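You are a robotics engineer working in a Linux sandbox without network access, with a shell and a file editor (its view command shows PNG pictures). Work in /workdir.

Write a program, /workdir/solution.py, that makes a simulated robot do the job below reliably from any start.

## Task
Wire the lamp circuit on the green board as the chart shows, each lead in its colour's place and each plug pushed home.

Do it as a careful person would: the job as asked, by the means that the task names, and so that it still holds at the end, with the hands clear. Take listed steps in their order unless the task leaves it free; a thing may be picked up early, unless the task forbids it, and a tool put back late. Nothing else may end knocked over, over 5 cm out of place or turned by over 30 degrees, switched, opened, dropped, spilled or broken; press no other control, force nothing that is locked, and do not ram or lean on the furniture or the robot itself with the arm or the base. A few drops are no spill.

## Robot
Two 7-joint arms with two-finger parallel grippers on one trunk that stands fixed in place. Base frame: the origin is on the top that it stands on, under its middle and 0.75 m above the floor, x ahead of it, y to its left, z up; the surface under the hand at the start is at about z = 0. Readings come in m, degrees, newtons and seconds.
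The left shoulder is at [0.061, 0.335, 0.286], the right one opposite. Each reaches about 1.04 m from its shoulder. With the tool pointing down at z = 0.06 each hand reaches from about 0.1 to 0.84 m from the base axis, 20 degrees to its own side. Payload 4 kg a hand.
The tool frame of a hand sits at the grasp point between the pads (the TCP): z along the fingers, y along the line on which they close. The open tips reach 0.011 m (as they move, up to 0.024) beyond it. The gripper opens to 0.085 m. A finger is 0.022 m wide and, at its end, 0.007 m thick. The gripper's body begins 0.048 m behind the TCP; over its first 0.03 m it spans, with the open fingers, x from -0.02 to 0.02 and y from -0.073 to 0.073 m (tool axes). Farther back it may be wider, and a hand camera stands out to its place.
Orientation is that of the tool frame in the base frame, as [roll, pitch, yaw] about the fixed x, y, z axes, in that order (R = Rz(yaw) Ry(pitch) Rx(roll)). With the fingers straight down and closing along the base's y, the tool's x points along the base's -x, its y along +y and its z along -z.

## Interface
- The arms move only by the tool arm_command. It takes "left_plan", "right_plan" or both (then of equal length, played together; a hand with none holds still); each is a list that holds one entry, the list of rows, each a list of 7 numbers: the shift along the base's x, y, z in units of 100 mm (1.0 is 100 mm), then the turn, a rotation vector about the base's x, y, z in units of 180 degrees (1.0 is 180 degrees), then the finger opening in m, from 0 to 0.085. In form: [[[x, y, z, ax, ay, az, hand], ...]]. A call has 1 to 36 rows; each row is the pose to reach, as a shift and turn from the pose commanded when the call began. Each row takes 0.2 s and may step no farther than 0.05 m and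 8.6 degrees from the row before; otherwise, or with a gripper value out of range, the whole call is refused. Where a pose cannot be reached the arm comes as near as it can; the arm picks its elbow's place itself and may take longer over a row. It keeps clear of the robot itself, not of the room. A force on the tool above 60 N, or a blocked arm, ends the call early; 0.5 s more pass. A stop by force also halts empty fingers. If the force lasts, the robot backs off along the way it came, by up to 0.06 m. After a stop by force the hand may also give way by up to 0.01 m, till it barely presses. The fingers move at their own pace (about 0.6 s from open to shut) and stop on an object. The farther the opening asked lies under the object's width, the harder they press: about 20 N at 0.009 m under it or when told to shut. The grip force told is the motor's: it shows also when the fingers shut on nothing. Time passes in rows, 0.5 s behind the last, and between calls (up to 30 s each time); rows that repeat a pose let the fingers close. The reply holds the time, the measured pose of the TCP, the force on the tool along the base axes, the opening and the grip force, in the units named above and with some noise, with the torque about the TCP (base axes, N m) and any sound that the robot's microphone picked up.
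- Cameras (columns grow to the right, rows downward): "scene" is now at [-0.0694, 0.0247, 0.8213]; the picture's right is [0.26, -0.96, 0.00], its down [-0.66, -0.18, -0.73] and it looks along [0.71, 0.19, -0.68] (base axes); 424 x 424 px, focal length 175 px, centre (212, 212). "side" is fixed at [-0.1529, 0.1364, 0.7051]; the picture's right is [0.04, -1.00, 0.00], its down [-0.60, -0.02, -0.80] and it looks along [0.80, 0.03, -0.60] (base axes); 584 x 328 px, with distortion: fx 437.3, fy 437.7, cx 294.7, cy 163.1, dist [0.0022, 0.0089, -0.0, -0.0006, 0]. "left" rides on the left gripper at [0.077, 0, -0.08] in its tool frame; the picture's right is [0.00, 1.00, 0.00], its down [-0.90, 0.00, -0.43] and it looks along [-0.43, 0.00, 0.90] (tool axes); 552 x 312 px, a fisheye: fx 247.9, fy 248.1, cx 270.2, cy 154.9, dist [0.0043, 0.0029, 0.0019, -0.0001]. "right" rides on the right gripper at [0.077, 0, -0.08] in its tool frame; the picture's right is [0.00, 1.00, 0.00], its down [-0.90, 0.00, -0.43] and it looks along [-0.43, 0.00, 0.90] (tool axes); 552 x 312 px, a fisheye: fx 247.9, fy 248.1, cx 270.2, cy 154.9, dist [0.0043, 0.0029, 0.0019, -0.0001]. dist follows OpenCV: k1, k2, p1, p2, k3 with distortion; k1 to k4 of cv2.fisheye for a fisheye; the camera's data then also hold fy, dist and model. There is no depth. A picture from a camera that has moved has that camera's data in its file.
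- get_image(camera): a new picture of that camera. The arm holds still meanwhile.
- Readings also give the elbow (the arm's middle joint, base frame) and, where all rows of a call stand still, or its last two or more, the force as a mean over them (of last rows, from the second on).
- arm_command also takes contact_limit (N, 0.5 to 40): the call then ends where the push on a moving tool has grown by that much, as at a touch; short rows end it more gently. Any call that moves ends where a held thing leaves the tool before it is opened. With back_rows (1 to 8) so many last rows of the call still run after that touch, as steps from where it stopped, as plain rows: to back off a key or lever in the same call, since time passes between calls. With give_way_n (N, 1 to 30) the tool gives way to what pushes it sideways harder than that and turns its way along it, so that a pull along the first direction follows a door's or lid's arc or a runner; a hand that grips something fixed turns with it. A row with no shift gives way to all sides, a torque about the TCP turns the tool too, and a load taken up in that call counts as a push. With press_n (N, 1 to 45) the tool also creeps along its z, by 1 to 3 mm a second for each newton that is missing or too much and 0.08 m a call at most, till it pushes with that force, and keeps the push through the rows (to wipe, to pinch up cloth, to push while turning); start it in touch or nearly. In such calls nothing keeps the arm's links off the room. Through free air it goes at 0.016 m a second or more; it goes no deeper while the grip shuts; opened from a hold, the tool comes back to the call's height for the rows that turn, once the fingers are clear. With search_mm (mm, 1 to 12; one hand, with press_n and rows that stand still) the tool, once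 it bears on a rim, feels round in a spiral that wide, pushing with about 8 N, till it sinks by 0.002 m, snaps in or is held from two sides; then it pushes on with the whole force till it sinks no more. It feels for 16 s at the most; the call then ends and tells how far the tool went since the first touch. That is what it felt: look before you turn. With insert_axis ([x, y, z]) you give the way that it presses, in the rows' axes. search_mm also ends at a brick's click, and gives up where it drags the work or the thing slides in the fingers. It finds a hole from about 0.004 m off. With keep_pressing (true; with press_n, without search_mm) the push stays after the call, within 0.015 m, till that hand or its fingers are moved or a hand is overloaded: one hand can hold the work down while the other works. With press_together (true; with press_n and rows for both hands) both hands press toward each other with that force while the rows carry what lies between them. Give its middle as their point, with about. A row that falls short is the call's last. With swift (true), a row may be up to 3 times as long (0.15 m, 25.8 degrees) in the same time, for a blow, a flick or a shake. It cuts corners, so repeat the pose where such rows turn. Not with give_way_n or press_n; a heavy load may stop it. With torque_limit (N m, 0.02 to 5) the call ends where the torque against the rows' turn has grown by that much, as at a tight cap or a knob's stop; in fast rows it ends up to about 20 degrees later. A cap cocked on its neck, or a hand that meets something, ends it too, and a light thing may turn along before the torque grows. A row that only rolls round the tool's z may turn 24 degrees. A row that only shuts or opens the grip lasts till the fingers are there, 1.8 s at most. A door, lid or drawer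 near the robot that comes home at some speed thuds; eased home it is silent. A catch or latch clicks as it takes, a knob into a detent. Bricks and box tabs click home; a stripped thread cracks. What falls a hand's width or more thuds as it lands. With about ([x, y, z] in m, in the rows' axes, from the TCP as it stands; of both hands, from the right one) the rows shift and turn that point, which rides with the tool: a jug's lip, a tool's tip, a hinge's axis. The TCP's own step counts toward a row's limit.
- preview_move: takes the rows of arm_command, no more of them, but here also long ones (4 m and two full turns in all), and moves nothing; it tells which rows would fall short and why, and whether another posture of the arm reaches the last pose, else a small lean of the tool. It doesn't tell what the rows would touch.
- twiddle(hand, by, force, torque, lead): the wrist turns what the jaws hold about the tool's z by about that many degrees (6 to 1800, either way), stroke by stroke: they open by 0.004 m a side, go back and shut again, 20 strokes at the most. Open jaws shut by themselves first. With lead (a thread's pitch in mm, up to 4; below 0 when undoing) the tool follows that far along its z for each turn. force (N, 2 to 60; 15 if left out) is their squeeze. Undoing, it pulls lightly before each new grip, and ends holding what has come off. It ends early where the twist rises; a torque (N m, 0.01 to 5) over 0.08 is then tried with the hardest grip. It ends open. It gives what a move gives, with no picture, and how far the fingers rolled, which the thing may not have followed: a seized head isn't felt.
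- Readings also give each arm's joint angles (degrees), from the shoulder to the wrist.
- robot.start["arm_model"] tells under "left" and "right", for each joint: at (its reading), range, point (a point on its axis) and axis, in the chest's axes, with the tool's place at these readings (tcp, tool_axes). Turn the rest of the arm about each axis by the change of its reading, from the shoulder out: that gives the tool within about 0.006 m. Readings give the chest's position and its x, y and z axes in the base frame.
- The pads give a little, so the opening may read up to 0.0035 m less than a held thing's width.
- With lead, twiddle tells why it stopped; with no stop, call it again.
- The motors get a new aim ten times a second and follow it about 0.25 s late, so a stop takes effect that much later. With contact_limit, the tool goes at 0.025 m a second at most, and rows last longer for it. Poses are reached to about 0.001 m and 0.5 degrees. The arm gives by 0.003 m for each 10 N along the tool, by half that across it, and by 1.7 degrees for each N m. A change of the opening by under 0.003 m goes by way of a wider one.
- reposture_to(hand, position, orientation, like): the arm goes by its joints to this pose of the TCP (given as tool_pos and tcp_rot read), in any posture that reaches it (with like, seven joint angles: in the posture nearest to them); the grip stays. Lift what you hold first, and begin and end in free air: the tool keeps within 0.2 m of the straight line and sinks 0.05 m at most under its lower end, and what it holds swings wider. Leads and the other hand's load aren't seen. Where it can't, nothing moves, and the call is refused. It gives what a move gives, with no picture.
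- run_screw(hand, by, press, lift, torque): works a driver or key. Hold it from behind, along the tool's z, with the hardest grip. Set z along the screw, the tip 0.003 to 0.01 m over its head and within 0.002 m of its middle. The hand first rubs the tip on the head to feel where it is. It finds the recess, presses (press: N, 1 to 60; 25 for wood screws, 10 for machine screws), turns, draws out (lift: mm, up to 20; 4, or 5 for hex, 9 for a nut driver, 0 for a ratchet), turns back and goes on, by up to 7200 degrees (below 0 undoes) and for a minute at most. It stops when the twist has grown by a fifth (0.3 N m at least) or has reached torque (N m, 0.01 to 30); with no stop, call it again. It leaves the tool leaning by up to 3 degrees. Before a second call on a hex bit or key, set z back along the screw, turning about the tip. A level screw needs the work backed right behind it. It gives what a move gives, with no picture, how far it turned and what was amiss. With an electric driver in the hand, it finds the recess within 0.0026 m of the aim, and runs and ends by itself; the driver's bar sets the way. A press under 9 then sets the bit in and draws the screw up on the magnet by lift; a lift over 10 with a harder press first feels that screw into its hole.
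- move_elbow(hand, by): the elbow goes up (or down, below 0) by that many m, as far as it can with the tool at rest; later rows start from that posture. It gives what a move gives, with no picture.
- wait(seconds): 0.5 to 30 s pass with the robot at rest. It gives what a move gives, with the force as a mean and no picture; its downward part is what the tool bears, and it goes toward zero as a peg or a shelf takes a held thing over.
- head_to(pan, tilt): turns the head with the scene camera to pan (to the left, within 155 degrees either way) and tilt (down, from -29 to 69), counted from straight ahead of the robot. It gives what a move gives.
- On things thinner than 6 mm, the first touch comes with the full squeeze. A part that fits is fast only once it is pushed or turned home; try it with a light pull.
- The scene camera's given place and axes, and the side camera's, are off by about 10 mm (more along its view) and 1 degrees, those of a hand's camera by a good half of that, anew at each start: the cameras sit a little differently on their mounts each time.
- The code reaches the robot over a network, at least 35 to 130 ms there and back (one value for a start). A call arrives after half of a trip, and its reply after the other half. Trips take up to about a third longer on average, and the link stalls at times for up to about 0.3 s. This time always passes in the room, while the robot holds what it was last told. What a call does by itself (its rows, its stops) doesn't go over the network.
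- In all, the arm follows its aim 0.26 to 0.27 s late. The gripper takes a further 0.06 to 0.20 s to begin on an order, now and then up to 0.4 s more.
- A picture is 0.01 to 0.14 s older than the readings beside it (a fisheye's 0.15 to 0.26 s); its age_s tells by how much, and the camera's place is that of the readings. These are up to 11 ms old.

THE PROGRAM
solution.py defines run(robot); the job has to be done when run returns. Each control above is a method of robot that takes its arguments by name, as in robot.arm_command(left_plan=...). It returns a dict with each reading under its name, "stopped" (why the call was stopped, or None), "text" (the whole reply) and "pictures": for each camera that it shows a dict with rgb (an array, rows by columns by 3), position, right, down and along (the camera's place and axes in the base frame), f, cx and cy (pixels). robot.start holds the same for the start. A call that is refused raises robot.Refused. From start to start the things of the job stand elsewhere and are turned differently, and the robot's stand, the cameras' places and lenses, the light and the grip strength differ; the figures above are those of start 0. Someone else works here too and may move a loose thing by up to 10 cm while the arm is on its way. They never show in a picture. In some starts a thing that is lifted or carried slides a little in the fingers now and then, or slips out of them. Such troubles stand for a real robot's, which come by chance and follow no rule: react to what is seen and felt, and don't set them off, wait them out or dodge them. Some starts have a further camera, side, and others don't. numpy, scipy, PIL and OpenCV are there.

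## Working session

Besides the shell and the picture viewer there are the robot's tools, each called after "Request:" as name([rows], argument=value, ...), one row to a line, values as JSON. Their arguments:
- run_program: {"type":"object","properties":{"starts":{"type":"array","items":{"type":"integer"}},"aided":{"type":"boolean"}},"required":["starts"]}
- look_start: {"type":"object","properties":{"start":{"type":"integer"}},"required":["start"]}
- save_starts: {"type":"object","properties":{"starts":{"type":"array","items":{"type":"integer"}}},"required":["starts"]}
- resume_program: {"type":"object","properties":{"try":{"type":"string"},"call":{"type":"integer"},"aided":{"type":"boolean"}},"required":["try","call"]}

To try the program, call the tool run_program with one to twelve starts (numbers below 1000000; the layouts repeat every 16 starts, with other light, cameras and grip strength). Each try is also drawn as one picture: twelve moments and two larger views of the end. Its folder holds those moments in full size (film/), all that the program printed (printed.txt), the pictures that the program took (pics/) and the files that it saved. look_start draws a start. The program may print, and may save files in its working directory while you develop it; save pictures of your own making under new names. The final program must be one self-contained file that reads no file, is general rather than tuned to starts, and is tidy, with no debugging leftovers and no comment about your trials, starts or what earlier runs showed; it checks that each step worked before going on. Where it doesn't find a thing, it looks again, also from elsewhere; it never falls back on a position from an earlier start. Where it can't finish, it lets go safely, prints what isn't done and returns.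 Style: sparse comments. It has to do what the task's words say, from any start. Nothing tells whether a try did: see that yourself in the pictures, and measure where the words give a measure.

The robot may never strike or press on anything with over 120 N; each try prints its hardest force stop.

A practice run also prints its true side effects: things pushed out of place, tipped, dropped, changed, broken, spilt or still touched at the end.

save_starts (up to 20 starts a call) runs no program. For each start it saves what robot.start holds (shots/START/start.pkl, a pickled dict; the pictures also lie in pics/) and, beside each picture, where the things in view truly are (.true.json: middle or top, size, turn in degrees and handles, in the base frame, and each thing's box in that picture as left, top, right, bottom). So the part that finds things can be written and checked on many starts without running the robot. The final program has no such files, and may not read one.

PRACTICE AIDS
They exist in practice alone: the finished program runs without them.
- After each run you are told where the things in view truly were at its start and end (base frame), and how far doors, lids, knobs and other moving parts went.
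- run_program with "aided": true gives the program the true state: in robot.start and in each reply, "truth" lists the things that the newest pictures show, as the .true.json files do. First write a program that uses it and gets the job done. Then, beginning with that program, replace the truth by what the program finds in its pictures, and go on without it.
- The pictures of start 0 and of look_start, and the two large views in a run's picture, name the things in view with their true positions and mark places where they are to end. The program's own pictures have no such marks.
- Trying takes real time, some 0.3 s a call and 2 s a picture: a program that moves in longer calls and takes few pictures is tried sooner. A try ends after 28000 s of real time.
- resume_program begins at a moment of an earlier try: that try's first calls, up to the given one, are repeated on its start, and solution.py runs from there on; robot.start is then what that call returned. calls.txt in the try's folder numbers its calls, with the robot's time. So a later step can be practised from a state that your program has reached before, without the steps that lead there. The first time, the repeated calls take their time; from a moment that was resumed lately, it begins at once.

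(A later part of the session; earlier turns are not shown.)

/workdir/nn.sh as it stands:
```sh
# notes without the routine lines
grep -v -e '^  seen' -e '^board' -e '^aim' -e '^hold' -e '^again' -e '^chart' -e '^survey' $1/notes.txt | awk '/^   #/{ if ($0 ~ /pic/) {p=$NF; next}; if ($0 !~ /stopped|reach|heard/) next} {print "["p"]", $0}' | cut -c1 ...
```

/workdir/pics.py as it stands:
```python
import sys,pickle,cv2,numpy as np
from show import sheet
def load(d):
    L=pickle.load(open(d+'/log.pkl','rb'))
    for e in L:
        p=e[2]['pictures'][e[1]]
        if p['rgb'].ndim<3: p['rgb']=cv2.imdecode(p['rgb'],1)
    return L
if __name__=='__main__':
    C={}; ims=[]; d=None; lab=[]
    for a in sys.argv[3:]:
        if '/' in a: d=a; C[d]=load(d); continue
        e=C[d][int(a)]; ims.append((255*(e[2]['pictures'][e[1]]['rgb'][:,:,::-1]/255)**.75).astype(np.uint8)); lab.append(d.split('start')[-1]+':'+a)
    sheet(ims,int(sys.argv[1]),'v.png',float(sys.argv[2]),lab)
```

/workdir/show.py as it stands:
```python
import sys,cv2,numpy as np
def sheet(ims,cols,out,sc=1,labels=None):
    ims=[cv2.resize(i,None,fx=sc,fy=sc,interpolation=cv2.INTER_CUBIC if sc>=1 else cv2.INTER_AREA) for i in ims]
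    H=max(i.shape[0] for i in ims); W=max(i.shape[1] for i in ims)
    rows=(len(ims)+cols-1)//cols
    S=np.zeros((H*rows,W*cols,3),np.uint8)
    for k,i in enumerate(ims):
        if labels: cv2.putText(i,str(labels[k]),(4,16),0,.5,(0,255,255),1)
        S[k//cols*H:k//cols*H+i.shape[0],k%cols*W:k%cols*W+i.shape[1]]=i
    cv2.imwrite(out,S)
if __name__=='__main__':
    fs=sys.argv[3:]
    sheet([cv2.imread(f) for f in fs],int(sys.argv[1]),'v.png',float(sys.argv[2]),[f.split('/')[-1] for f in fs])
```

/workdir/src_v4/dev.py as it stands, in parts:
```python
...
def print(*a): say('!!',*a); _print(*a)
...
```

View /workdir/v2.png

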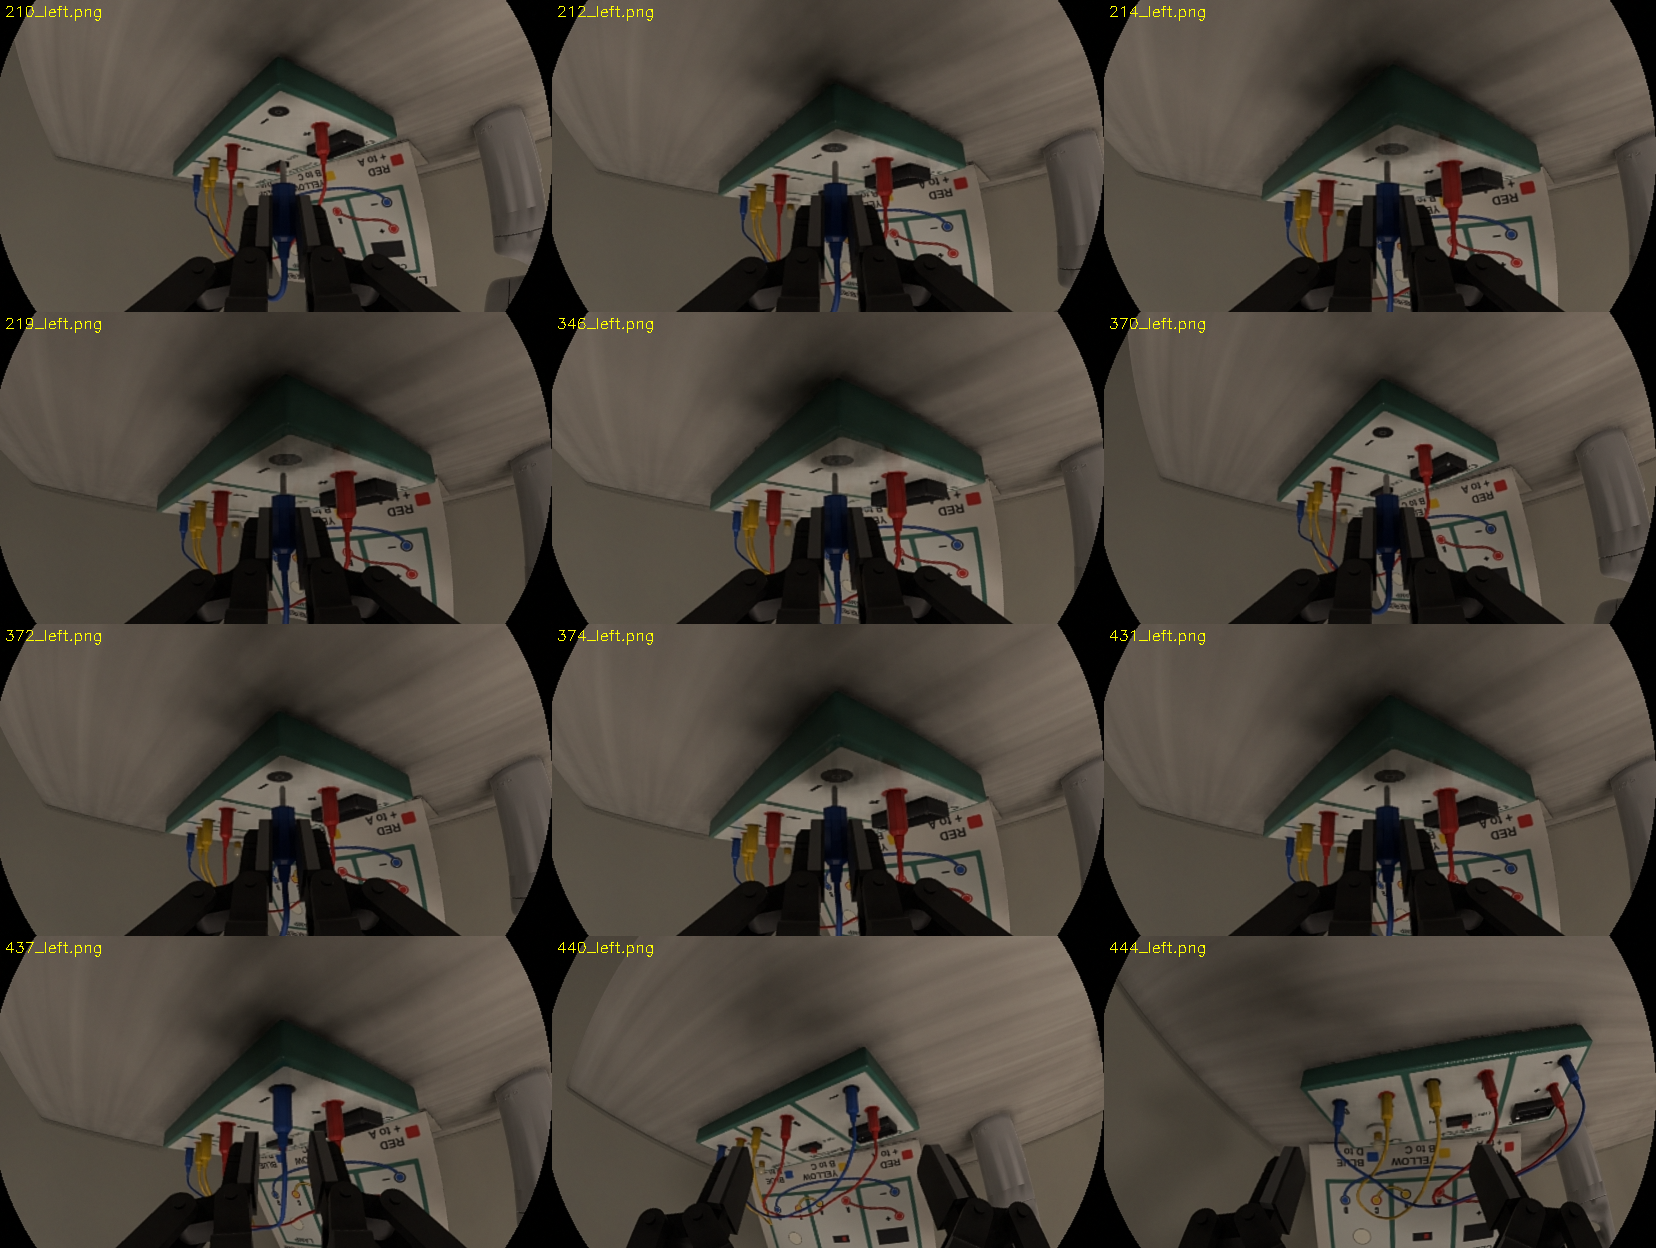

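View /workdir/v.png

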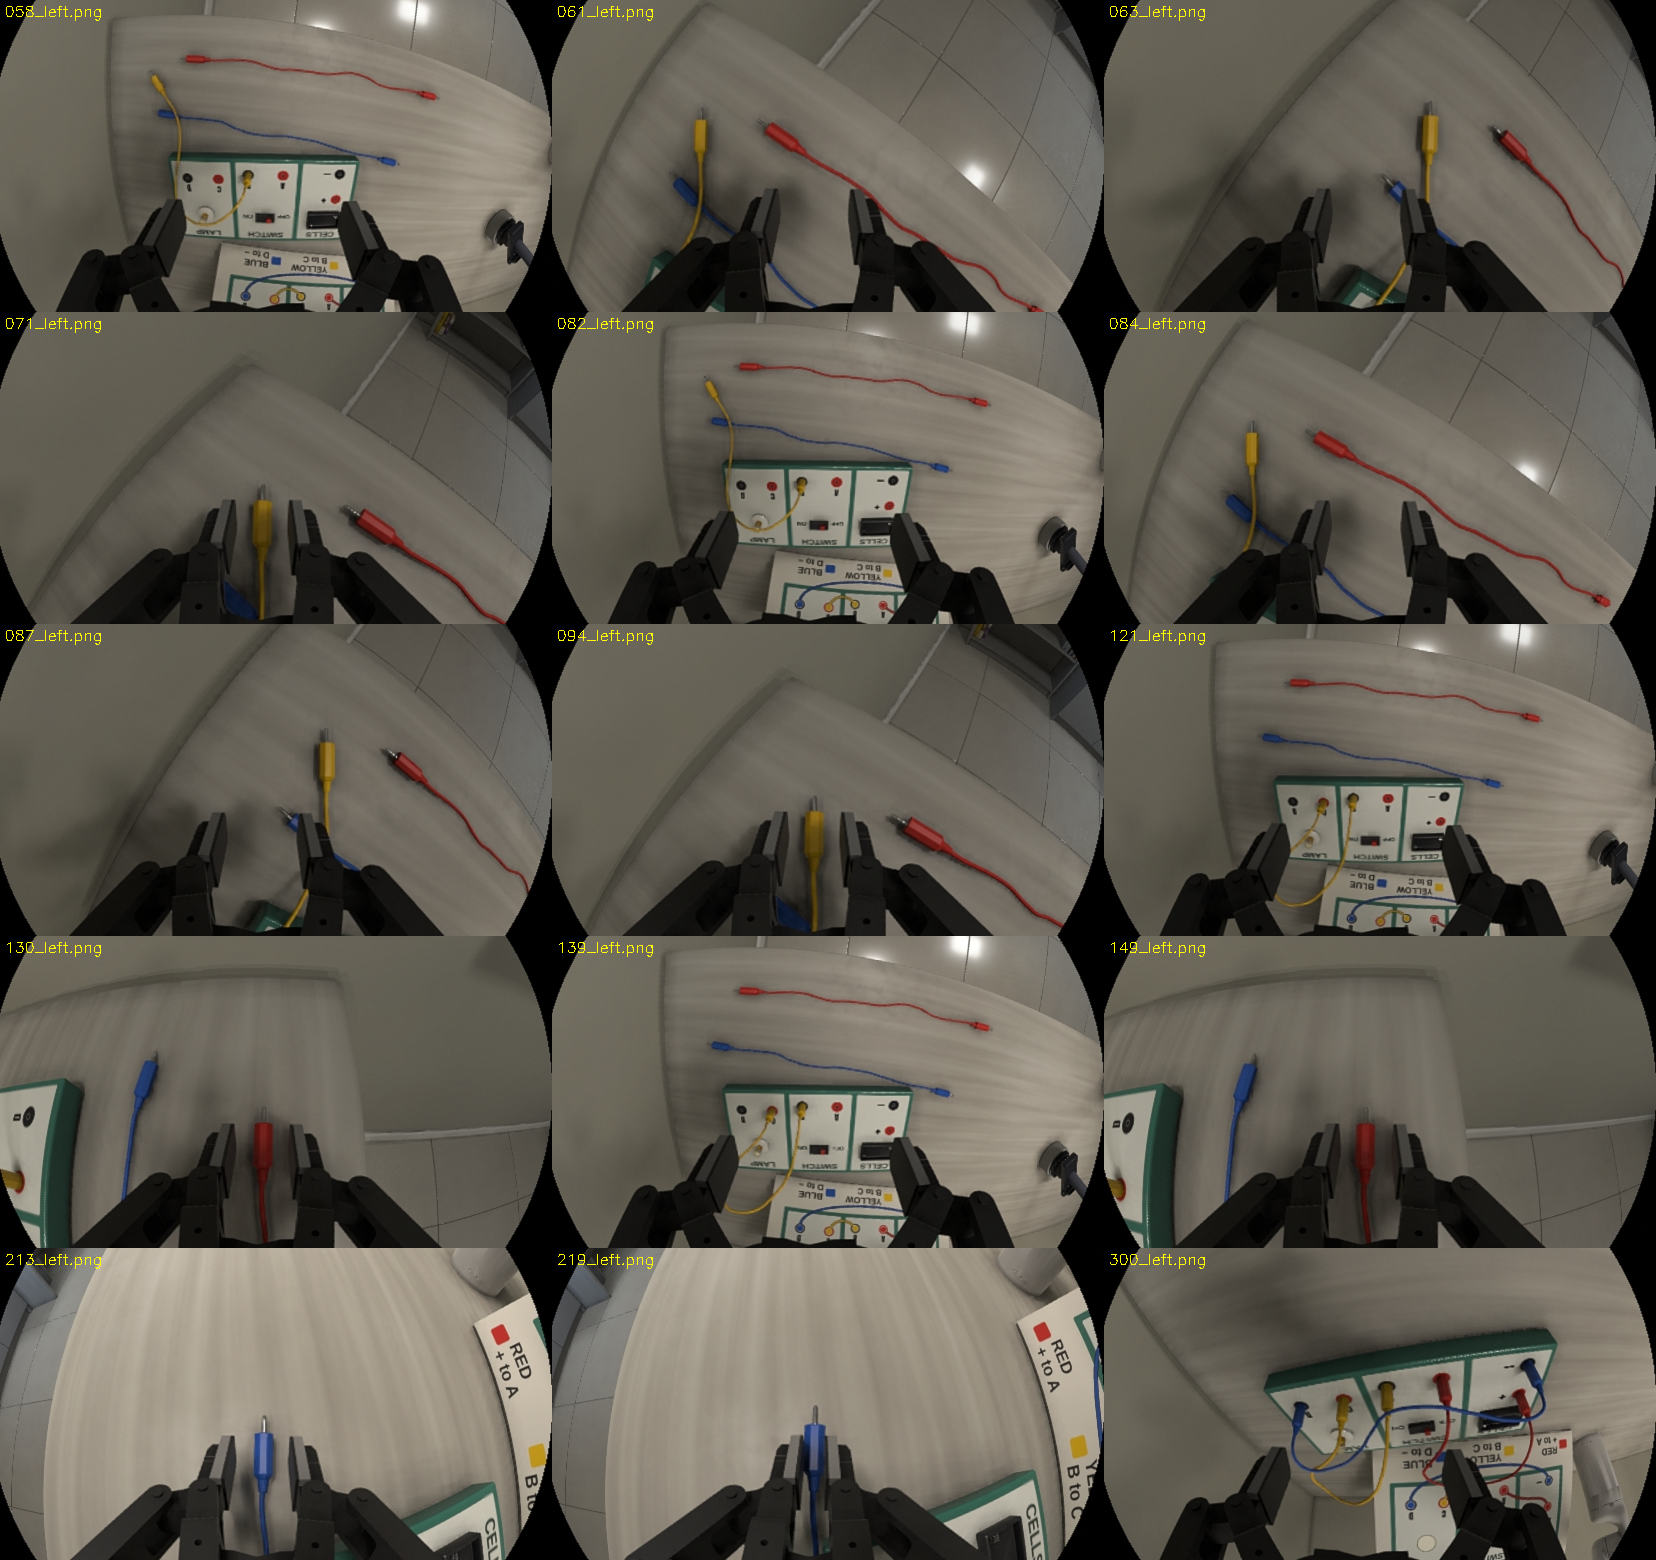

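```bash
cd /workdir && cat src/dev.py; cat holes.py; cat sum.py; cat mkres.py; sh mk.sh
```

```text
import pickle, traceback
LOG=[]; OUT=[]; ALL=[]
np.set_printoptions(precision=4,suppress=True,linewidth=200)
def say(*a): OUT.append(' '.join(str(x) for x in a))
_print=print
def print(*a): say('!!',*a); _print(*a)
class Spy:
    def __init__(s,r): s.r=r; s.start=r.start; s.Refused=r.Refused; s.last=r.start; s.n=0
    def __getattr__(s,name):
        f=getattr(s.r,name)
        def call(**kw):
            r=f(**kw); s.n+=1
            if name=='get_image':
                LOG.append((s.n,kw['camera'],{**s.last,**r},snap())); say(f'   #{s.n} pic',kw['camera'],len(LOG)-1)
            elif name!='preview_move':
                s.last=r; h='right' if 'right_plan' in kw or kw.get('hand')=='right' else 'left'
                ex={k[:70]:v for k,v in r.items() if not k.startswith(('left_','right_','chest','head','stopped')) and 'joints allow' not in k and k not in('truth','pictures','text','time')}
                a=angles_of(Rot.from_euler('xyz',r[h+'_tcp_rot'],degrees=True).as_matrix())
                say(f'   #{s.n} {r["time"]}',name[:4],h[0],{k:v for k,v in kw.items() if k in('contact_limit',)} or '',r[h+'_tool_pos'],a.round().astype(int),'F',r.get(h+'_mean force',r[h+'_wrist_force']),'w',r[h+'_grip_width'],r[h+'_finger_force'],'q',np.round(r[h+'_joint angles']).astype(int),'e',r[h+'_elbow'][2],(r['stopped'] or '')[:90],ex or '')
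            return r
        return call
JOB=[]
def snap():
    if not JOB: return None
    j=JOB[0]; f=lambda x: None if x is None else (x.o,x.R)
    return dict(mount=j.hand.mount,board=f(j.board),chart=f(j.chart),held=f(j.held),filled=set(j.filled),home=set(j.home),wiring=dict(j.wiring),room=j.room,tool=f(j.hand.tool))
def note(*a,truth=None):
    T=[(t['centre'],t.get('tilt')) for t in LOG[-1][2].get('truth',[]) if t['name']==f'{truth} plug'] if truth and LOG else ''
    say(*[round(float(x),4) if isinstance(x,(float,np.floating)) else x for x in a],T or '')
_run=run; _init=Job.__init__
def _init2(s,r): _init(s,r); JOB[:]=[s]
Job.__init__=_init2
def run(robot):
    try: _run(Spy(robot))
    except Exception: print(traceback.format_exc())
    finally:
        for e in LOG:
            p=e[2]['pictures'][e[1]]; p['rgb']=cv2.imencode('.png',p['rgb'])[1]
            e[2]['pictures']={e[1]:p}; e[2].pop('arm_model',None)
        pickle.dump(LOG,open('log.pkl','wb')); open('notes.txt','w').write('\n'.join(OUT)+'\n')
import glob,re,sys,numpy as np
np.set_printoptions(precision=1,suppress=True,linewidth=170)
num=lambda s:[float(x) for x in re.findall(r'-?\d+\.?\d*(?:e-?\d+)?',s)]
R=[]
for pat in sys.argv[1:]:
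  for f in sorted(glob.glob(pat+'/notes.txt')):
    side=-95;n=0;holds=[]
    for l in open(f):
        m=re.match(r'\s+#\d+ [\d.]+ arm_ l .*?\] \[\s*(-?\d+)',l)
        if m: side=float(m.group(1))
        if l.startswith('== take'): n=0;holds=[]
        if l.startswith('hold') and n==0: holds.append(num(l)[4])
        if l.startswith('spot'): n+=1
        if l.startswith('pressed'): snap='snap' in l
        if l.startswith('front'):
            v=np.array(num(l)); a=np.radians(side); h=np.array([np.cos(a),np.sin(a)]); c=np.array([-h[1],h[0]])
            R.append((v[:2]@h,v[:2]@c,v[2],n,snap,sum(holds[1:]),holds[0] if holds else 0,f))
A=np.array([r[:7] for r in R],float)
print(len(A),'ahead',np.percentile(A[:,0],[0,2,10,50,90,98,100]),'across',np.percentile(A[:,1],[0,2,10,50,90,98,100]))
for r in R:
    if r[3]>1 or not r[4] or abs(r[5])>0.9 or abs(r[6])>1: print(np.array(r[:7],float),r[7])
# short digest of runs
import sys,re,glob
for d in sys.argv[1:]:
    N=open(d+'/notes.txt').read().split('\n')
    t=[l.split()[1] for l in N if re.match(r'   #\d+ [\d.]+ ',l)][-1]
    print('##',d,'t',t,'takes',sum(l.startswith('== take') for l in N),'push',[l.split()[2] for l in N if l.startswith('== push')],'pokes',sum(l.startswith('spot') for l in N),'freed',sum(l.startswith('freed') for l in N),'lifts',sum(' move l' in l for l in N),'gap',min([float(l.split()[1]) for l in N if l.startswith('elbow')]+[9]))
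    pic=None
    for l in N:
        if re.match(r'   #\d+ pic',l): pic=l.split()[-1]
        if l.startswith(('!!','pin is')) or ('out of reach' in l and ' move l' not in l) or re.search(r"\{'(?!contact_limit|heard': 'snap'|left hand out of|stops so far)",l) and l.startswith('   #') or ('stopped' in l and 'as much as was asked' not in l): print('   ',pic,l[:260].strip())
        if l.startswith('hold'):
            v=[float(x) for x in re.search(r'\[([^\]]*)\]',l).group(1).split()]
            if max(map(abs,v))>1.5: print('   ',pic,l[:170])
# build a resume harness: python3 mkres.py runs/X picindex 'python statements on job'
import sys,pickle,numpy as np,re
d,pic,code=sys.argv[1],int(sys.argv[2]),sys.argv[3]
n,cam,r,sn=pickle.load(open(d+'/log.pkl','rb'))[pic]
L=lambda x: None if x is None else [np.asarray(a).tolist() for a in x]
open('src/expr.py','w').write(f'''

def prepare(job):
    h=job.hand; h.mount=np.array({sn['mount'].tolist()}); h.turn=working_turn(angles_of(h.tool.R)[0])
    job.board=Frame(*{L(sn['board'])}); job.chart=Frame(*{L(sn['chart'])})
    h.ridge=job.chart.out([(x, 0.14, 0) for x in np.linspace(-CHART_HALF, CHART_HALF, 22)])
    held={L(sn['held'])}
    if held:
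        job.held=Plug(*held); h.opening=0.0; job.side=h.turn
    job.filled=set({sorted(sn['filled'])}); job.home=set({sorted(sn['home'])}); job.snapped=set(job.home); job.wiring={sn['wiring']}; job.room={float(sn['room'])}
    h.look()
    if held: job.lay_pose=grasp_pose(Plug.pointing(job.board.out([0.1,-0.2,PLUG_R-BOARD_TOP]),job.board.R[:,0]),50)
    try:
        {code}
    except Trouble as t:
        print("Trying again", t); job.put_down()
Job.prepare=prepare
_Hand=Hand.__init__
def _h(s,robot,side):
    robot.start=dict(robot.start); robot.start.setdefault("arm_model",{pickle.load(open('shots/100/start.pkl','rb'))['arm_model']!r}); _Hand(s,robot,side)
Hand.__init__=_h
''')
print('call',n)
```

Request:
run_program(starts=[243,249], aided=true)

```text
start 243: the program ran to its end; ended at 464 s after 254 calls; force stops 0; side effects: none; picture: runs/041_start243/film.png
truly, at the start (base frame, m): red lead middle [0.486, 0.184, 0.003]; red plug middle [0.304, 0.074, 0.006], turned -86.0 degrees; red plug middle [0.667, 0.293, 0.006], turned -125.0 degrees; yellow lead middle [0.605, 0.285, 0.003]; yellow plug middle [0.448, 0.143, 0.007], turned -135.0 degrees; yellow plug middle [0.761, 0.428, 0.006], turned 160.0 degrees; blue lead middle [0.538, 0.318, 0.003]; blue plug middle [0.401, 0.156, 0.006], turned -133.0 degrees; blue plug middle [0.674, 0.48, 0.006], turned -60.0 degrees; wiring chart middle [0.305, 0.608, 0.133], turned 40.0 degrees; slide switch middle [0.411, 0.401, 0.044], slid to 0.0 (shut 0.0, open 0.014); circuit board middle [0.44, 0.392, 0.033], turned 50.0 degrees
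truly, at the end (base frame, m): red lead middle [0.381, 0.357, 0.119]; red plug middle [0.363, 0.281, 0.045], turned -50.0 degrees; red plug middle [0.464, 0.327, 0.045], turned 85.0 degrees; yellow lead middle [0.494, 0.457, 0.123]; yellow plug middle [0.502, 0.373, 0.045], turned -94.0 degrees; yellow plug middle [0.528, 0.421, 0.045], turned 170.0 degrees; blue lead middle [0.459, 0.377, 0.123]; blue plug middle [0.403, 0.248, 0.045], turned -5.0 degrees; blue plug middle [0.565, 0.464, 0.045], turned 111.0 degrees; slide switch middle [0.411, 0.401, 0.044], slid to 0.0 (shut 0.0, open 0.014); circuit board middle [0.44, 0.392, 0.033], turned 50.0 degrees
truly, parts that move: slide switch slides from 0 (shut) to 14 (open) mm: 0 at the start, 0 to 0 on the way, 0 at the end
All six plugs are home.

start 249: the program ran to its end; ended at 1013 s after 467 calls; force stops 0; side effects: none; picture: runs/041_start249/film.png
truly, at the start (base frame, m): red lead middle [0.668, 0.256, 0.003]; red plug middle [0.519, 0.105, 0.006], turned -79.0 degrees; red plug middle [0.816, 0.408, 0.006], turned -83.0 degrees; yellow lead middle [0.622, 0.288, 0.003]; yellow plug middle [0.481, 0.13, 0.006], turned -101.0 degrees; yellow plug middle [0.763, 0.446, 0.006], turned -107.0 degrees; blue lead middle [0.618, 0.376, 0.003]; blue plug middle [0.455, 0.24, 0.006], turned 21.0 degrees; blue plug middle [0.781, 0.511, 0.006], turned -73.0 degrees; wiring chart middle [0.287, 0.555, 0.133], turned 42.0 degrees; slide switch middle [0.516, 0.486, 0.044], slid to 0.0 (shut 0.0, open 0.014); circuit board middle [0.546, 0.478, 0.033], turned 51.0 degrees
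truly, at the end (base frame, m): red lead middle [0.487, 0.451, 0.099]; red plug middle [0.47, 0.365, 0.045], turned -89.0 degrees; red plug middle [0.57, 0.413, 0.045], turned 84.0 degrees; yellow lead middle [0.588, 0.528, 0.131]; yellow plug middle [0.608, 0.459, 0.045], turned -93.0 degrees; yellow plug middle [0.634, 0.507, 0.045], turned -155.0 degrees; blue lead middle [0.621, 0.454, 0.057]; blue plug middle [0.511, 0.333, 0.045], turned -99.0 degrees; blue plug middle [0.704, 0.534, 0.039], turned -126.0 degrees; slide switch middle [0.516, 0.486, 0.044], slid to 0.0 (shut 0.0, open 0.014); circuit board middle [0.546, 0.478, 0.033], turned 51.0 degrees
truly, parts that move: slide switch slides from 0 (shut) to 14 (open) mm: 0 at the start, 0 to 0 on the way, 0 at the end
Trying again: no plug went home in socket C.
Trying again: the yellow plug lay awkwardly.
Trying again: the yellow plug lay awkwardly.
Trying again: no plug went home in socket D.
Trying again: no plug went home in socket D.
Trying again: the fingers shut to 0 mm, not on the plug alone.
Trying again: the yellow plug does not sit right in the fingers.
Trying again: the pin missed socket D.
Trying again: the blue plug lay awkwardly.
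Trying again: the blue plug lay awkwardly.
Trying again: the blue plug lay awkwardly.
Trying again: the blue plug lay awkwardly.
Not done: no plug is home in +, A, B, D.
```

```bash
cd /workdir && sh nn.sh runs/041_start249 190 | grep -v '\] elbow' | grep -v '\] across' | head -230
```

```text
[5] == take yellow [-0.316 -0.168 -0.026] to B 
[7] measured 1.0 1.0 [0.4807 0.1302 0.0069] 0.1022 [([0.481, 0.13, 0.006], 90), ([0.763, 0.446, 0.006], 90)]
[7] grasp (0.0, array([0.4933, 0.1446, 0.0249]), (-131.2901526814913, 50.0), 0.03) False 
[12] spot -0.5 0.0 
[12] poke [ 0.4   0.75 -3.13] [2.03 0.31 1.63] 
[12]    #38 112.1 arm_ l {'contact_limit': 15} [0.6062, 0.4349, 0.0663] [-95 -41   0] F [-2.48, -1.13, 15.05] w 0.0128 39.6 q [26 55 27 87 26 48 67] e 0.5245  {'heard': 'snap'}
[12] pressed [-2.48 -1.13 15.05] snap 
[12] front [ 0.3207  1.0522 -0.2631] 
[13] close look 
[13] stands B 0.85 0.98 [-0.   0.1  0.9] [([0.608, 0.459, 0.045], 1), ([0.831, 0.485, 0.006], 90)]
[14] == take yellow [ 0.184 -0.217 -0.026] to C 
[16] measured 1.0 1.0 [0.8294 0.4854 0.0067] 0.195 [([0.608, 0.459, 0.045], 1), ([0.831, 0.485, 0.006], 90)]
[16] grasp (0.0, array([0.8105, 0.4882, 0.0249]), (-8.426268065838542, 50.0), 0.03) False 
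[16]    #52 140.8 move l  [0.8109, 0.4876, 0.0813] [-9 50  0] F [-0.2, 0.9, 0.8] w 0.0297 0.0 q [-39  62 -35  83  -8  -2  50] e 0.4879  {'left hand out of reach, approached as far as the arm
[16]    #54 146.7 move l  [0.811, 0.4881, 0.0494] [-8 50 -1] F [0.4, 0.4, -0.1] w 0.0297 0.1 q [-29  61 -15  83  66 -14 -36] e 0.493  {'left hand out of reach, approached as far as the arm c
[20]    #67 171.1 move l  [0.6452, 0.4827, 0.0877] [-65 -40   0] F [-0.5, 0.7, -0.2] w 0.0123 39.9 q [ -2  67 -12  48  44  90  50] e 0.4536  {'left hand out of reach, approached as far as th
[21] spot -0.5 0.0 
[21]    #70 175.0 arm_ l {'contact_limit': 3.5} [0.6436, 0.483, 0.0779] [-65 -40   0] F [-1.0, -0.1, 0.0] w 0.0 30.6 q [ -2  67 -12  49  44  89  50] e 0.4477 stopped in row 8 (left hand): th
[21] poke [-0.89 -0.74 -2.89] [-1.  -0.1  0. ] 
[21] pressed [0.37 0.08 0.27]  
[21] front [-0.7032 -0.2859 -7.9935] 
[21] == push C 
[22] close look 
[22] stands C 0.02 0.11 [-0.  -0.  13.1] [([0.608, 0.459, 0.045], 1), ([0.652, 0.534, 0.038], 90)]
[22] neck width 0.0001 
[22] !! Trying again: no plug went home in socket C.
[23] == take yellow [ 0.109 -0.049  0.006] to C 
[23]    #85 206.7 move l  [0.5291, 0.5285, 0.1365] [-60  28   0] F [1.1, 0.8, 0.1] w 0.04 0.0 q [-50  41 -18  89 -20  56 108] e 0.6045  {'left hand out of reach, approached as far as the arm
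[25] measured 0.79 0.68 [0.6543 0.5304 0.0356] -36.9982 [([0.608, 0.459, 0.045], 1), ([0.655, 0.531, 0.038], 90)]
[25] shift [0.6543 0.5306 0.0549] -98.5587 0 0.024 0 0 
[25]    #92 219.9 arm_ l {'contact_limit': 5} [0.6562, 0.5315, 0.0686] [-98   0   0] F [0.7, 0.5, 0.6] w 0.0244 0.1 q [-23  56  -8  61   7  63 113] e 0.5227 stopped in row 9 (left hand): the
[25] !! Trying again: the yellow plug lay awkwardly.
[26] == take yellow [ 0.116 -0.059  0.006] to C 
[28] measured 0.86 0.7 [0.6647 0.5281 0.0377] -39.6086 [([0.608, 0.459, 0.045], 0), ([0.665, 0.527, 0.039], 93)]
[28] shift [0.6647 0.5282 0.057 ] -104.2484 0 0.024 0 0 
[28]    #107 252.3 arm_ l {'contact_limit': 5} [0.668, 0.5289, 0.0686] [-105    0    0] F [0.2, 0.5, 0.8] w 0.024 0.1 q [-21  58  -7  58   7  64 119] e 0.5123 stopped in row 9 (left hand): t
[28] !! Trying again: the yellow plug lay awkwardly.
[29] == take red [ 0.116 -0.254 -0.026] to A 
[31] measured 1.0 1.0 [0.8153 0.4068 0.0067] -0.5626 [([0.519, 0.105, 0.006], 90), ([0.816, 0.408, 0.006], 90)]
[31] grasp (0.0, array([0.8019, 0.3932, 0.0249]), (45.45127891318489, 50.0), 0.03) False 
[36] spot -0.5 0.0 
[36]    #137 311.7 arm_ l {'contact_limit': 3.5} [0.568, 0.3879, 0.0817] [-95 -40   0] F [-0.3, 1.9, 0.6] w 0.013 33.8 q [18 48  4 93 45 57 48] e 0.5654 stopped in row 7 (left hand): the for
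[36] poke [ 0.32 -0.15 -0.26] [-0.3  1.9  0.6] 
[36]    #138 313.1 arm_ l {'contact_limit': 3.5} [0.5687, 0.3883, 0.0813] [-95 -40   0] F [0.5, 0.2, 2.0] w 0.013 34.1 q [18 48  4 93 45 57 48] e 0.5617 stopped in row 4 (left hand): the for
[36] poke [ 0.93  0.26 -0.66] [0.5 0.2 2. ] 
[36] poke [ 0.08 -0.37 -3.12] [1.24 1.28 2.13] 
[36]    #140 319.0 arm_ l {'contact_limit': 15} [0.5682, 0.3876, 0.0684] [-95 -41   0] F [0.7, 1.2, 0.9] w 0.013 34.1 q [19 50  4 93 46 56 46] e 0.5552 stopped in row 17 (left hand): the for
[36] pressed [0.7 1.2 0.9] snap 
[36] front [0.6772 0.538  0.6345] 
[37] close look 
[37] stands A 0.83 0.97 [0.  0.  1.6] [([0.506, 0.113, 0.006], 90), ([0.57, 0.412, 0.045], 1)]
[38] == take red [-0.31  -0.2   -0.026] to + 
[40] measured 1.0 1.0 [0.5056 0.113  0.0072] -1.1601 [([0.506, 0.113, 0.006], 90), ([0.57, 0.412, 0.045], 1)]
[40] grasp (0.0, array([0.5026, 0.1319, 0.0249]), (-80.9753120606233, 50.0), 0.03) False 
[40]    #152 343.0 move l  [0.4758, 0.1469, 0.0838] [-80  39   0] F [-0.2, 0.2, -0.2] w 0.0305 0.2 q [-16  41 -20 118 -61  30 136] e 0.6068  {'left hand out of reach, approached as far as th
[40]    #154 346.3 move l  [0.5028, 0.1319, 0.0814] [-81  50   0] F [-1.3, 0.1, -0.4] w 0.0305 0.2 q [-11  47  -9 114 -74  45 153] e 0.5743  {'left hand out of reach, approached as far as th
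[45] spot -0.5 0.0 
[45] poke [-0.08  0.57 -3.24] [1.4  1.65 1.44] 
[45]    #170 377.7 arm_ l {'contact_limit': 15} [0.4679, 0.3404, 0.067] [-95 -40   0] F [0.5, 1.4, 1.5] w 0.0127 34.0 q [ 52  50  40 111  14  39  62] e 0.5526 stopped in row 16 (left hand): 
[45] pressed [0.5 1.4 1.5] snap 
[45] front [0.7919 1.597  0.5233] 
[46] close look 
[46] stands + 0.73 0.97 [-0.1 -0.   1.3] [([0.47, 0.365, 0.045], 1), ([0.57, 0.413, 0.045], 0)]
[47] == take blue [-0.246 -0.078 -0.026] to - 
[49] measured 0.99 0.95 [0.4548 0.2401 0.007 ] -0.304 [([0.455, 0.24, 0.006], 90), ([0.781, 0.511, 0.006], 90)]
[49] grasp (0.5, array([0.468 , 0.2507, 0.0258]), (-141.21816406024823, 45.0), 0.03) False 
[49]    #185 406.6 move l  [0.4686, 0.2503, 0.0504] [-142   45    0] F [0.1, 0.9, -0.9] w 0.0302 0.0 q [-13  61 -14  76 -13  82 150] e 0.4892  {'left hand out of reach, approached as far as 
[51] freed 0.0357 [ 0.   -0.28  0.21] 
[55] spot -0.5 0.0 
[55] poke [ 0.02  0.78 -3.13] [-0.4   0.29  2.74] 
[55]    #202 439.6 arm_ l {'contact_limit': 15} [0.5087, 0.3063, 0.0629] [-95 -46   0] F [0.3, 0.9, 1.0] w 0.0128 33.9 q [48 55 30 98 23 52 52] e 0.525 stopped in row 17 (left hand): the for
[55] pressed [0.3 0.9 1. ] snap 
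[55] front [0.0808 1.5003 0.7125] 
[56] close look 
[56] stands - 0.92 0.65 [-0.2  0.1  1.1] [([0.511, 0.332, 0.045], 1), ([0.801, 0.512, 0.006], 90)]
[57] == take blue [ 0.189 -0.177 -0.026] to D 
[59] measured 1.0 0.87 [0.8    0.5108 0.0065] 0.6582 [([0.511, 0.332, 0.045], 1), ([0.801, 0.512, 0.006], 90)]
[59] grasp (0.0, array([0.7842, 0.5   , 0.0249]), (34.585325850004324, 50.0), 0.03) False 
[68] spot -0.5 0.0 
[68] poke [ 0.03  0.45 -2.  ] [2.39 0.83 1.45] 
[68]    #243 543.7 arm_ l {'contact_limit': 15} [0.6655, 0.5276, 0.0754] [-95 -41   1] F [2.4, 1.0, 1.6] w 0.0128 34.0 q [13 58 26 76 26 48 77] e 0.5073 stopped in row 14 (left hand): the fo
[68] pressed [2.4 1.  1.6]  
[68]    #245 547.8 arm_ l {'contact_limit': 2.5} [0.664, 0.5264, 0.0753] [-95 -40   0] F [0.5, 0.1, 1.2] w 0.0128 34.1 q [13 58 25 76 26 47 78] e 0.5076 stopped in row 10 (left hand): the fo
[68] pin is in True 
[68] front [-0.796   2.0062  8.3984] 
[68] == push D 
[69] close look 
[69] stands D 0.81 0.39 [-0.3  0.   6.3] [([0.511, 0.333, 0.045], 0), ([0.668, 0.552, 0.053], 4)]
[69] neck width 0.0048 
[69]    #254 564.0 arm_ l {'contact_limit': 20} [0.672, 0.5388, 0.0939] [-94 -43   1] F [-1.8, -0.6, 2.5] w 0.0032 35.2 q [13 58 26 74 28 49 77] e 0.51 stopped in row 17 (left hand): the for
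[69] pressed [-1.8 -0.6  2.5]  
[69] pressed [-1.68 -0.57 17.32]  
[69] corner 0.0332 
[69] unplug D [ 0.12   -0.15   -0.0256] 
[69] !! Trying again: no plug went home in socket D.
[69] == push D 
[70] close look 
[70] stands D 0.84 0.85 [0.1 0.  8.6] [([0.511, 0.333, 0.045], 0), ([0.67, 0.554, 0.052], 5)]
[70] neck width 0.0015 
[70] !! Trying again: no plug went home in socket D.
[71] == take blue [ 0.139 -0.044  0.006] to D 
[73] measured 0.74 0.73 [0.6681 0.554  0.0523] 80.7494 [([0.511, 0.333, 0.045], 0), ([0.669, 0.553, 0.052], 4)]
[73] grasp (-0.3, array([0.6721, 0.5363, 0.0746]), (-77.469073786647, -30.749402944267487), 0.023) True 
[74] !! Trying again: the fingers shut to 0 mm, not on the plug alone.
[75] == take yellow [ 0.132 -0.085  0.006] to C 
[77] measured 0.97 0.99 [0.6928 0.5284 0.0391] -2.9311 [([0.608, 0.459, 0.045], 0), ([0.694, 0.528, 0.039], 90)]
[77] grasp (0.0, array([0.6835, 0.5462, 0.0566]), (-62.436216532639406, 52.93110215763667), 0.03) False 
[80] !! Trying again: the yellow plug does not sit right in the fingers.
[80]    #309 677.4 move l  [0.7984, 0.4834, 0.0678] [ 9 50  0] F [-0.9, -0.9, 0.6] w 0.0124 39.6 q [-15  55  -3  92   6 -16  -2] e 0.527  {'left hand out of reach, approached as far as the a
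[80]    #310 680.0 arm_ l {'contact_limit': 8} [0.7989, 0.4834, 0.045] [ 9 50  0] F [-0.4, 0.3, 0.6] w 0.0124 39.6 q [-14  58  -2  91   6 -18  -1] e 0.5113 stopped in row 10 (left hand): the
[81] == take yellow [ 0.13  -0.084  0.006] to C 
[81]    #317 698.1 move l  [0.5688, 0.532, 0.1371] [-65  28   0] F [0.0, -1.2, -0.4] w 0.041 0.0 q [-38  45  -1  79 -29  66 116] e 0.585  {'left hand out of reach, approached as far as the a
[83] measured 1.0 0.97 [0.6912 0.5282 0.0384] 0.1216 [([0.608, 0.46, 0.045], 0), ([0.692, 0.528, 0.038], 90)]
[83] grasp (0.0, array([0.6838, 0.5458, 0.057 ]), (-67.22298628831152, 49.878433219066665), 0.03) False 
[88] spot -0.5 0.0 
[88] poke [ 0.05  0.96 -2.74] [0.1  0.37 1.82] 
[88]    #338 735.4 arm_ l {'contact_limit': 15} [0.6445, 0.4842, 0.0664] [-65 -41   0] F [-3.4, -1.27, 14.73] w 0.0129 34.1 q [13 70 29 49 10 81 64] e 0.4254  {'heard': 'snap'}
[88] pressed [-3.4  -1.27 14.73] snap 
[88] front [-0.0521  1.2952  0.0909] 
[89] close look 
[89] stands C 0.79 1.0 [-0.   0.1  0.4] [([0.608, 0.459, 0.045], 0), ([0.634, 0.507, 0.045], 0)]
[90] == take blue [ 0.114 -0.162 -0.026] to D 
[92] measured 0.89 0.98 [0.7445 0.4614 0.009 ] 0.889 [([0.511, 0.333, 0.045], 1), ([0.745, 0.462, 0.011], 94)]
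[92] grasp (1.0, array([0.7455, 0.4426, 0.0279]), (89.60525648175059, 49.11097717958769), 0.03) False 
[97]    #367 790.7 arm_ l {'contact_limit': 3} [0.7202, 0.5446, 0.1481] [-70 -40   0] F [-0.2, 0.2, 0.5] w 0.0126 39.4 q [ -1  81  34   2   6 106  81] e 0.3469  {'left hand out of reach, app
[98] spot -0.5 0.0 
[98] poke [-0.4  -0.48 -4.47] [ 0.12 -0.26  0.24] 
[98]    #372 802.8 arm_ l {'contact_limit': 15} [0.6758, 0.5274, 0.0806] [-69 -40   1] F [-1.0, 1.2, 1.9] w 0.0132 39.6 q [10 71 34 45  8 79 73] e 0.4201 stopped in row 13 (left hand): the f
[98] pressed [-1.   1.2  1.9]  
[98] pin is in False 
[98] !! Trying again: the pin missed socket D.
[98]    #376 812.0 arm_ l {'contact_limit': 8} [0.6847, 0.5145, 0.1227] [-47 -29   0] F [-0.8, 0.2, -0.3] w 0.0132 40.0 q [ -6  80  30   2  -5 114  61] e 0.3551  {'left hand out of reach, ap
[99] == take blue [ 0.142 -0.081  0.006] to D 
[101] measured 0.9 0.85 [0.6994 0.5338 0.0393] 1.949 [([0.511, 0.333, 0.045], 0), ([0.7, 0.534, 0.039], 90)]
[101] shift [0.6995 0.5336 0.0587] -42.1143 0 0.024 0 180 
[101] !! Trying again: the blue plug lay awkwardly.
[101]    #393 849.9 arm_ l {'contact_limit': 8} [0.6988, 0.5348, 0.0732] [-42   0   0] F [0.1, -0.1, -0.4] w 0.0 28.4 q [-10  63  24  46 -22  74  70] e 0.4723 stopped in row 2 (left hand): t
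[102] == take blue [ 0.141 -0.081  0.006] to D 
[104] measured 0.92 0.89 [0.699  0.5324 0.0392] 1.2218 [([0.511, 0.333, 0.045], 0), ([0.699, 0.533, 0.039], 90)]
[104] shift [0.6991 0.5323 0.0586] -42.9199 0 0.024 0 180 
[104] !! Trying again: the blue plug lay awkwardly.
[105] == take blue [ 0.144 -0.081  0.006] to D 
[107] measured 0.96 0.96 [0.7026 0.5356 0.0389] -0.0177 [([0.511, 0.333, 0.045], 1), ([0.702, 0.537, 0.039], 90)]
[107] shift [0.7027 0.5355 0.0583] -40.077 0 0.024 0 180 
[107] !! Trying again: the blue plug lay awkwardly.
[108] == take blue [ 0.14  -0.081  0.006] to D 
[110] measured 0.91 0.91 [0.7009 0.5315 0.039 ] 3.2609 [([0.511, 0.333, 0.045], 1), ([0.701, 0.532, 0.039], 90)]
[110] shift [0.7011 0.5314 0.0584] -43.0759 0 0.024 0 180 
[110] !! Trying again: the blue plug lay awkwardly.
[111] stands A 0.74 0.76 [-0.1 -0.  -2.1] [([0.47, 0.365, 0.045], 0), ([0.57, 0.413, 0.045], 0)]
[111] stands + 0.48 0.89 [-0.2 -0.2  6.4] [([0.47, 0.365, 0.045], 0), ([0.57, 0.413, 0.045], 0)]
[111] stands - 0.83 0.93 [-0.1  0.   0.5] [([0.511, 0.333, 0.045], 0), ([0.704, 0.534, 0.039], 90)]
[111] stands B 0.64 0.98 [-0.1  0.  -0.1] [([0.608, 0.459, 0.045], 0), ([0.634, 0.507, 0.045], 0)]
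[111] stands C 0.05 0.33 [-0.3  0.   3.3] [([0.608, 0.459, 0.045], 0), ([0.634, 0.507, 0.045], 0)]
[112] stands A 0.34 0.82 [-0.  -0.1  1.9] [([0.47, 0.365, 0.045], 0), ([0.57, 0.413, 0.045], 0)]
[112] stands B 0.57 0.83 [-0.   0.1  0.8] [([0.608, 0.459, 0.045], 0), ([0.634, 0.507, 0.045], 0)]
[112] stands C 0.58 0.87 [-0.1 -0.1  0.4] [([0.608, 0.459, 0.045], 0), ([0.634, 0.507, 0.045], 0)]
[112] stands + 0.46 0.87 [0.  0.  1.5] [([0.47, 0.365, 0.045], 0), ([0.57, 0.413, 0.045], 0)]
[113] stands A 0.39 0.84 [-0.  -0.   2.3] [([0.47, 0.365, 0.045], 0), ([0.57, 0.413, 0.045], 0)]
[113] stands B 0.64 0.85 [-0.2 -0.1  0.4] [([0.608, 0.459, 0.045], 0), ([0.634, 0.507, 0.045], 0)]
[113] stands + 0.51 0.74 [-0.  -0.1  2.3] [([0.47, 0.365, 0.045], 0), ([0.57, 0.413, 0.045], 0)]
[113] stands C 0.61 0.87 [-0.1 -0.1 -0.2] [([0.608, 0.459, 0.045], 0), ([0.634, 0.507, 0.045], 0)]
[114] stands A 0.31 0.84 [-0.   0.   2.4] [([0.47, 0.365, 0.045], 0), ([0.57, 0.413, 0.045], 0)]
[114] stands B 0.56 0.89 [-0.   0.   1.3] [([0.608, 0.459, 0.045], 0), ([0.634, 0.507, 0.045], 0)]
[114] stands C 0.64 0.83 [ 0.  -0.  -0.1] [([0.608, 0.459, 0.045], 0), ([0.634, 0.507, 0.045], 0)]
[114] stands + 0.34 0.84 [0.  0.  1.5] [([0.47, 0.365, 0.045], 0), ([0.57, 0.413, 0.045], 0)]
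[115] stands A 0.72 0.79 [ 0.1  0.  -3. ] [([0.47, 0.365, 0.045], 0), ([0.57, 0.413, 0.045], 0)]
[115] stands B 0.66 0.93 [-0.1 -0.  -1.7] [([0.608, 0.459, 0.045], 0), ([0.634, 0.507, 0.045], 0)]
[115] stands + 0.59 0.79 [0.1 0.  5.1] [([0.47, 0.365, 0.045], 0), ([0.57, 0.413, 0.045], 0)]
[115] stands C 0.63 0.89 [-0.1 -0.  -0.3] [([0.608, 0.459, 0.045], 0), ([0.634, 0.507, 0.045], 0)]
[116] stands A 0.25 0.74 [-0.   0.   2.2] [([0.47, 0.365, 0.045], 0), ([0.57, 0.413, 0.045], 0)]
[116] stands B 0.79 0.52 [-0.1  0.  14.2] [([0.608, 0.459, 0.045], 0), ([0.634, 0.507, 0.045], 0)]
[116] stands C 0.74 0.87 [-0.1 -0.2  0.8] [([0.608, 0.459, 0.045], 0), ([0.634, 0.507, 0.045], 0)]
[116] stands + 0.55 0.87 [0.  0.  1.5] [([0.47, 0.365, 0.045], 0), ([0.57, 0.413, 0.045], 0)]
[116] !! Not done: no plug is home in +, A, B, D.
```

```bash
cd /workdir && grep -h '^survey' runs/041_start249/notes.txt runs/041_start243/notes.txt; grep -h '^survey' runs/038*/notes.txt | cut -c1-150; python3 holes.py 'runs/041*'; python3 -c "
from pics import *
L=load('runs/041_start249')
print([t for t in L[0][2]['truth'] if 'board' in t['name']])
"
```

```text
survey [0.5453 0.4774 0.032 ] 51.2249 [ 0.0034 -0.0018 -0.0202 -0.0027  0.0093 -0.013 ] [(array([-0.27,  0.09,  0.  ]), np.float64(0.95)), (array([ 0.07, -0.09,  0.  ]), np.float64(0.91)), (array([ 0.09, -0.08,  0.  ]), np.float64(0.88)), (array([0.  , 0.09, 0.  ]), np.float64(0.97))] 
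survey [0.4396 0.3926 0.032 ] 50.3684 [-0.0057 -0.0054 -0.0008 -0.0133 -0.0081  0.0036] [(array([-0.09, -0.09,  0.  ]), np.float64(0.94)), (array([0.12, 0.04, 0.  ]), np.float64(0.89)), (array([ 0.03, -0.07,  0.  ]), np.float64(0.84)), (array([-0.03,  0.09,  0.  ]), np.float64(0.96))] 
survey [0.4404 0.3895 0.032 ] 42.5576 [-0.0025 -0.0042  0.0059 -0.0133  0.001   0.0107] [(array([-0.13,  0.01,  0.  ]), np.float64(0.93)), (array([ 0.
survey [0.4783 0.4433 0.032 ] 46.1305 [ 0.0055 -0.0023  0.0037  0.0062  0.0021  0.0059] [(array([-0.11,  0.03,  0.  ]), np.float64(0.92)), (array([0.0
survey [0.4339 0.3807 0.032 ] 48.1912 [-0.0044 -0.0002 -0.0018 -0.0096  0.0091 -0.0043] [(array([-0.26, -0.02,  0.  ]), np.float64(0.94)), (array([ 0.
survey [0.5373 0.4479 0.032 ] 43.1077 [-0.0063 -0.0094 -0.0136 -0.0011  0.001  -0.008 ] [(array([ 0.01, -0.07,  0.  ]), np.float64(0.94)), (array([ 0.
survey [0.5352 0.4642 0.032 ] 51.4129 [-0.0011 -0.0063  0.0014 -0.0016 -0.0107 -0.0004] [(array([-0.02, -0.19,  0.  ]), np.float64(0.95)), (array([0.2
survey [0.511  0.4199 0.032 ] 47.4836 [ 0.0003  0.0008 -0.0029  0.0012 -0.0009  0.0003] [(array([-0.08, -0.02,  0.  ]), np.float64(0.95)), (array([ 0.
survey [0.5128 0.4206 0.032 ] 45.5748 [ 0.0037 -0.0026  0.0006  0.0082  0.0042  0.0002] [(array([-0.14,  0.04,  0.  ]), np.float64(1.0)), (array([0.08
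survey [0.4363 0.4031 0.032 ] 43.1656 [ 0.0003 -0.0018 -0.0024 -0.0012  0.0052  0.0016] [(array([-0.1 , -0.03,  0.  ]), np.float64(0.93)), (array([ 0.
survey [0.5387 0.4032 0.032 ] 54.0088 [ 0.0039 -0.0093 -0.0025  0.0036 -0.0026  0.0047] [(array([ 0.07, -0.24,  0.  ]), np.float64(0.95)), (array([0.2
survey [0.5132 0.4808 0.032 ] 43.9922 [-0.0044 -0.0016  0.0073 -0.0012  0.0051  0.0091] [(array([ 0.14, -0.09,  0.  ]), np.float64(0.94)), (array([-0.
survey [0.5428 0.4707 0.032 ] 40.8627 [-0.0011  0.0017 -0.0023 -0.0098 -0.0025 -0.009 ] [(array([-0.1,  0.1,  0. ]), np.float64(0.96)), (array([-0. , 
survey [0.5458 0.4789 0.032 ] 50.9278 [-0.0024 -0.0012  0.0061  0.008   0.0025  0.007 ] [(array([-0.05, -0.04,  0.  ]), np.float64(0.95)), (array([ 0.
13 ahead [-1.9 -1.9 -1.6 -1.2 -0.7 -0.2 -0. ] across [-1.4 -1.3 -0.9 -0.1  0.6  0.6  0.6]
[-1.3 -0.3  0.3  2.   1.  -0.3  0. ] runs/041_start243/notes.txt
[-0.9 -1.4  0.5 12.   1.  -1.   0.1] runs/041_start243/notes.txt
[-0.  -0.8 -8.   1.   0.  -0.1  0.2] runs/041_start249/notes.txt
[-1.5 -0.1  0.7  1.   1.  -0.9 -0. ] runs/041_start249/notes.txt
[-1.9 -1.   8.4  1.   0.  -0.2  0.5] runs/041_start249/notes.txt
[{'name': 'circuit board', 'centre': [0.546, 0.478, 0.033], 'size': [0.34, 0.18, 0.066], 'yaw': 51.0, 'tilt': 0, 'foot_top_z': [0.0, 0.066]}]
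```

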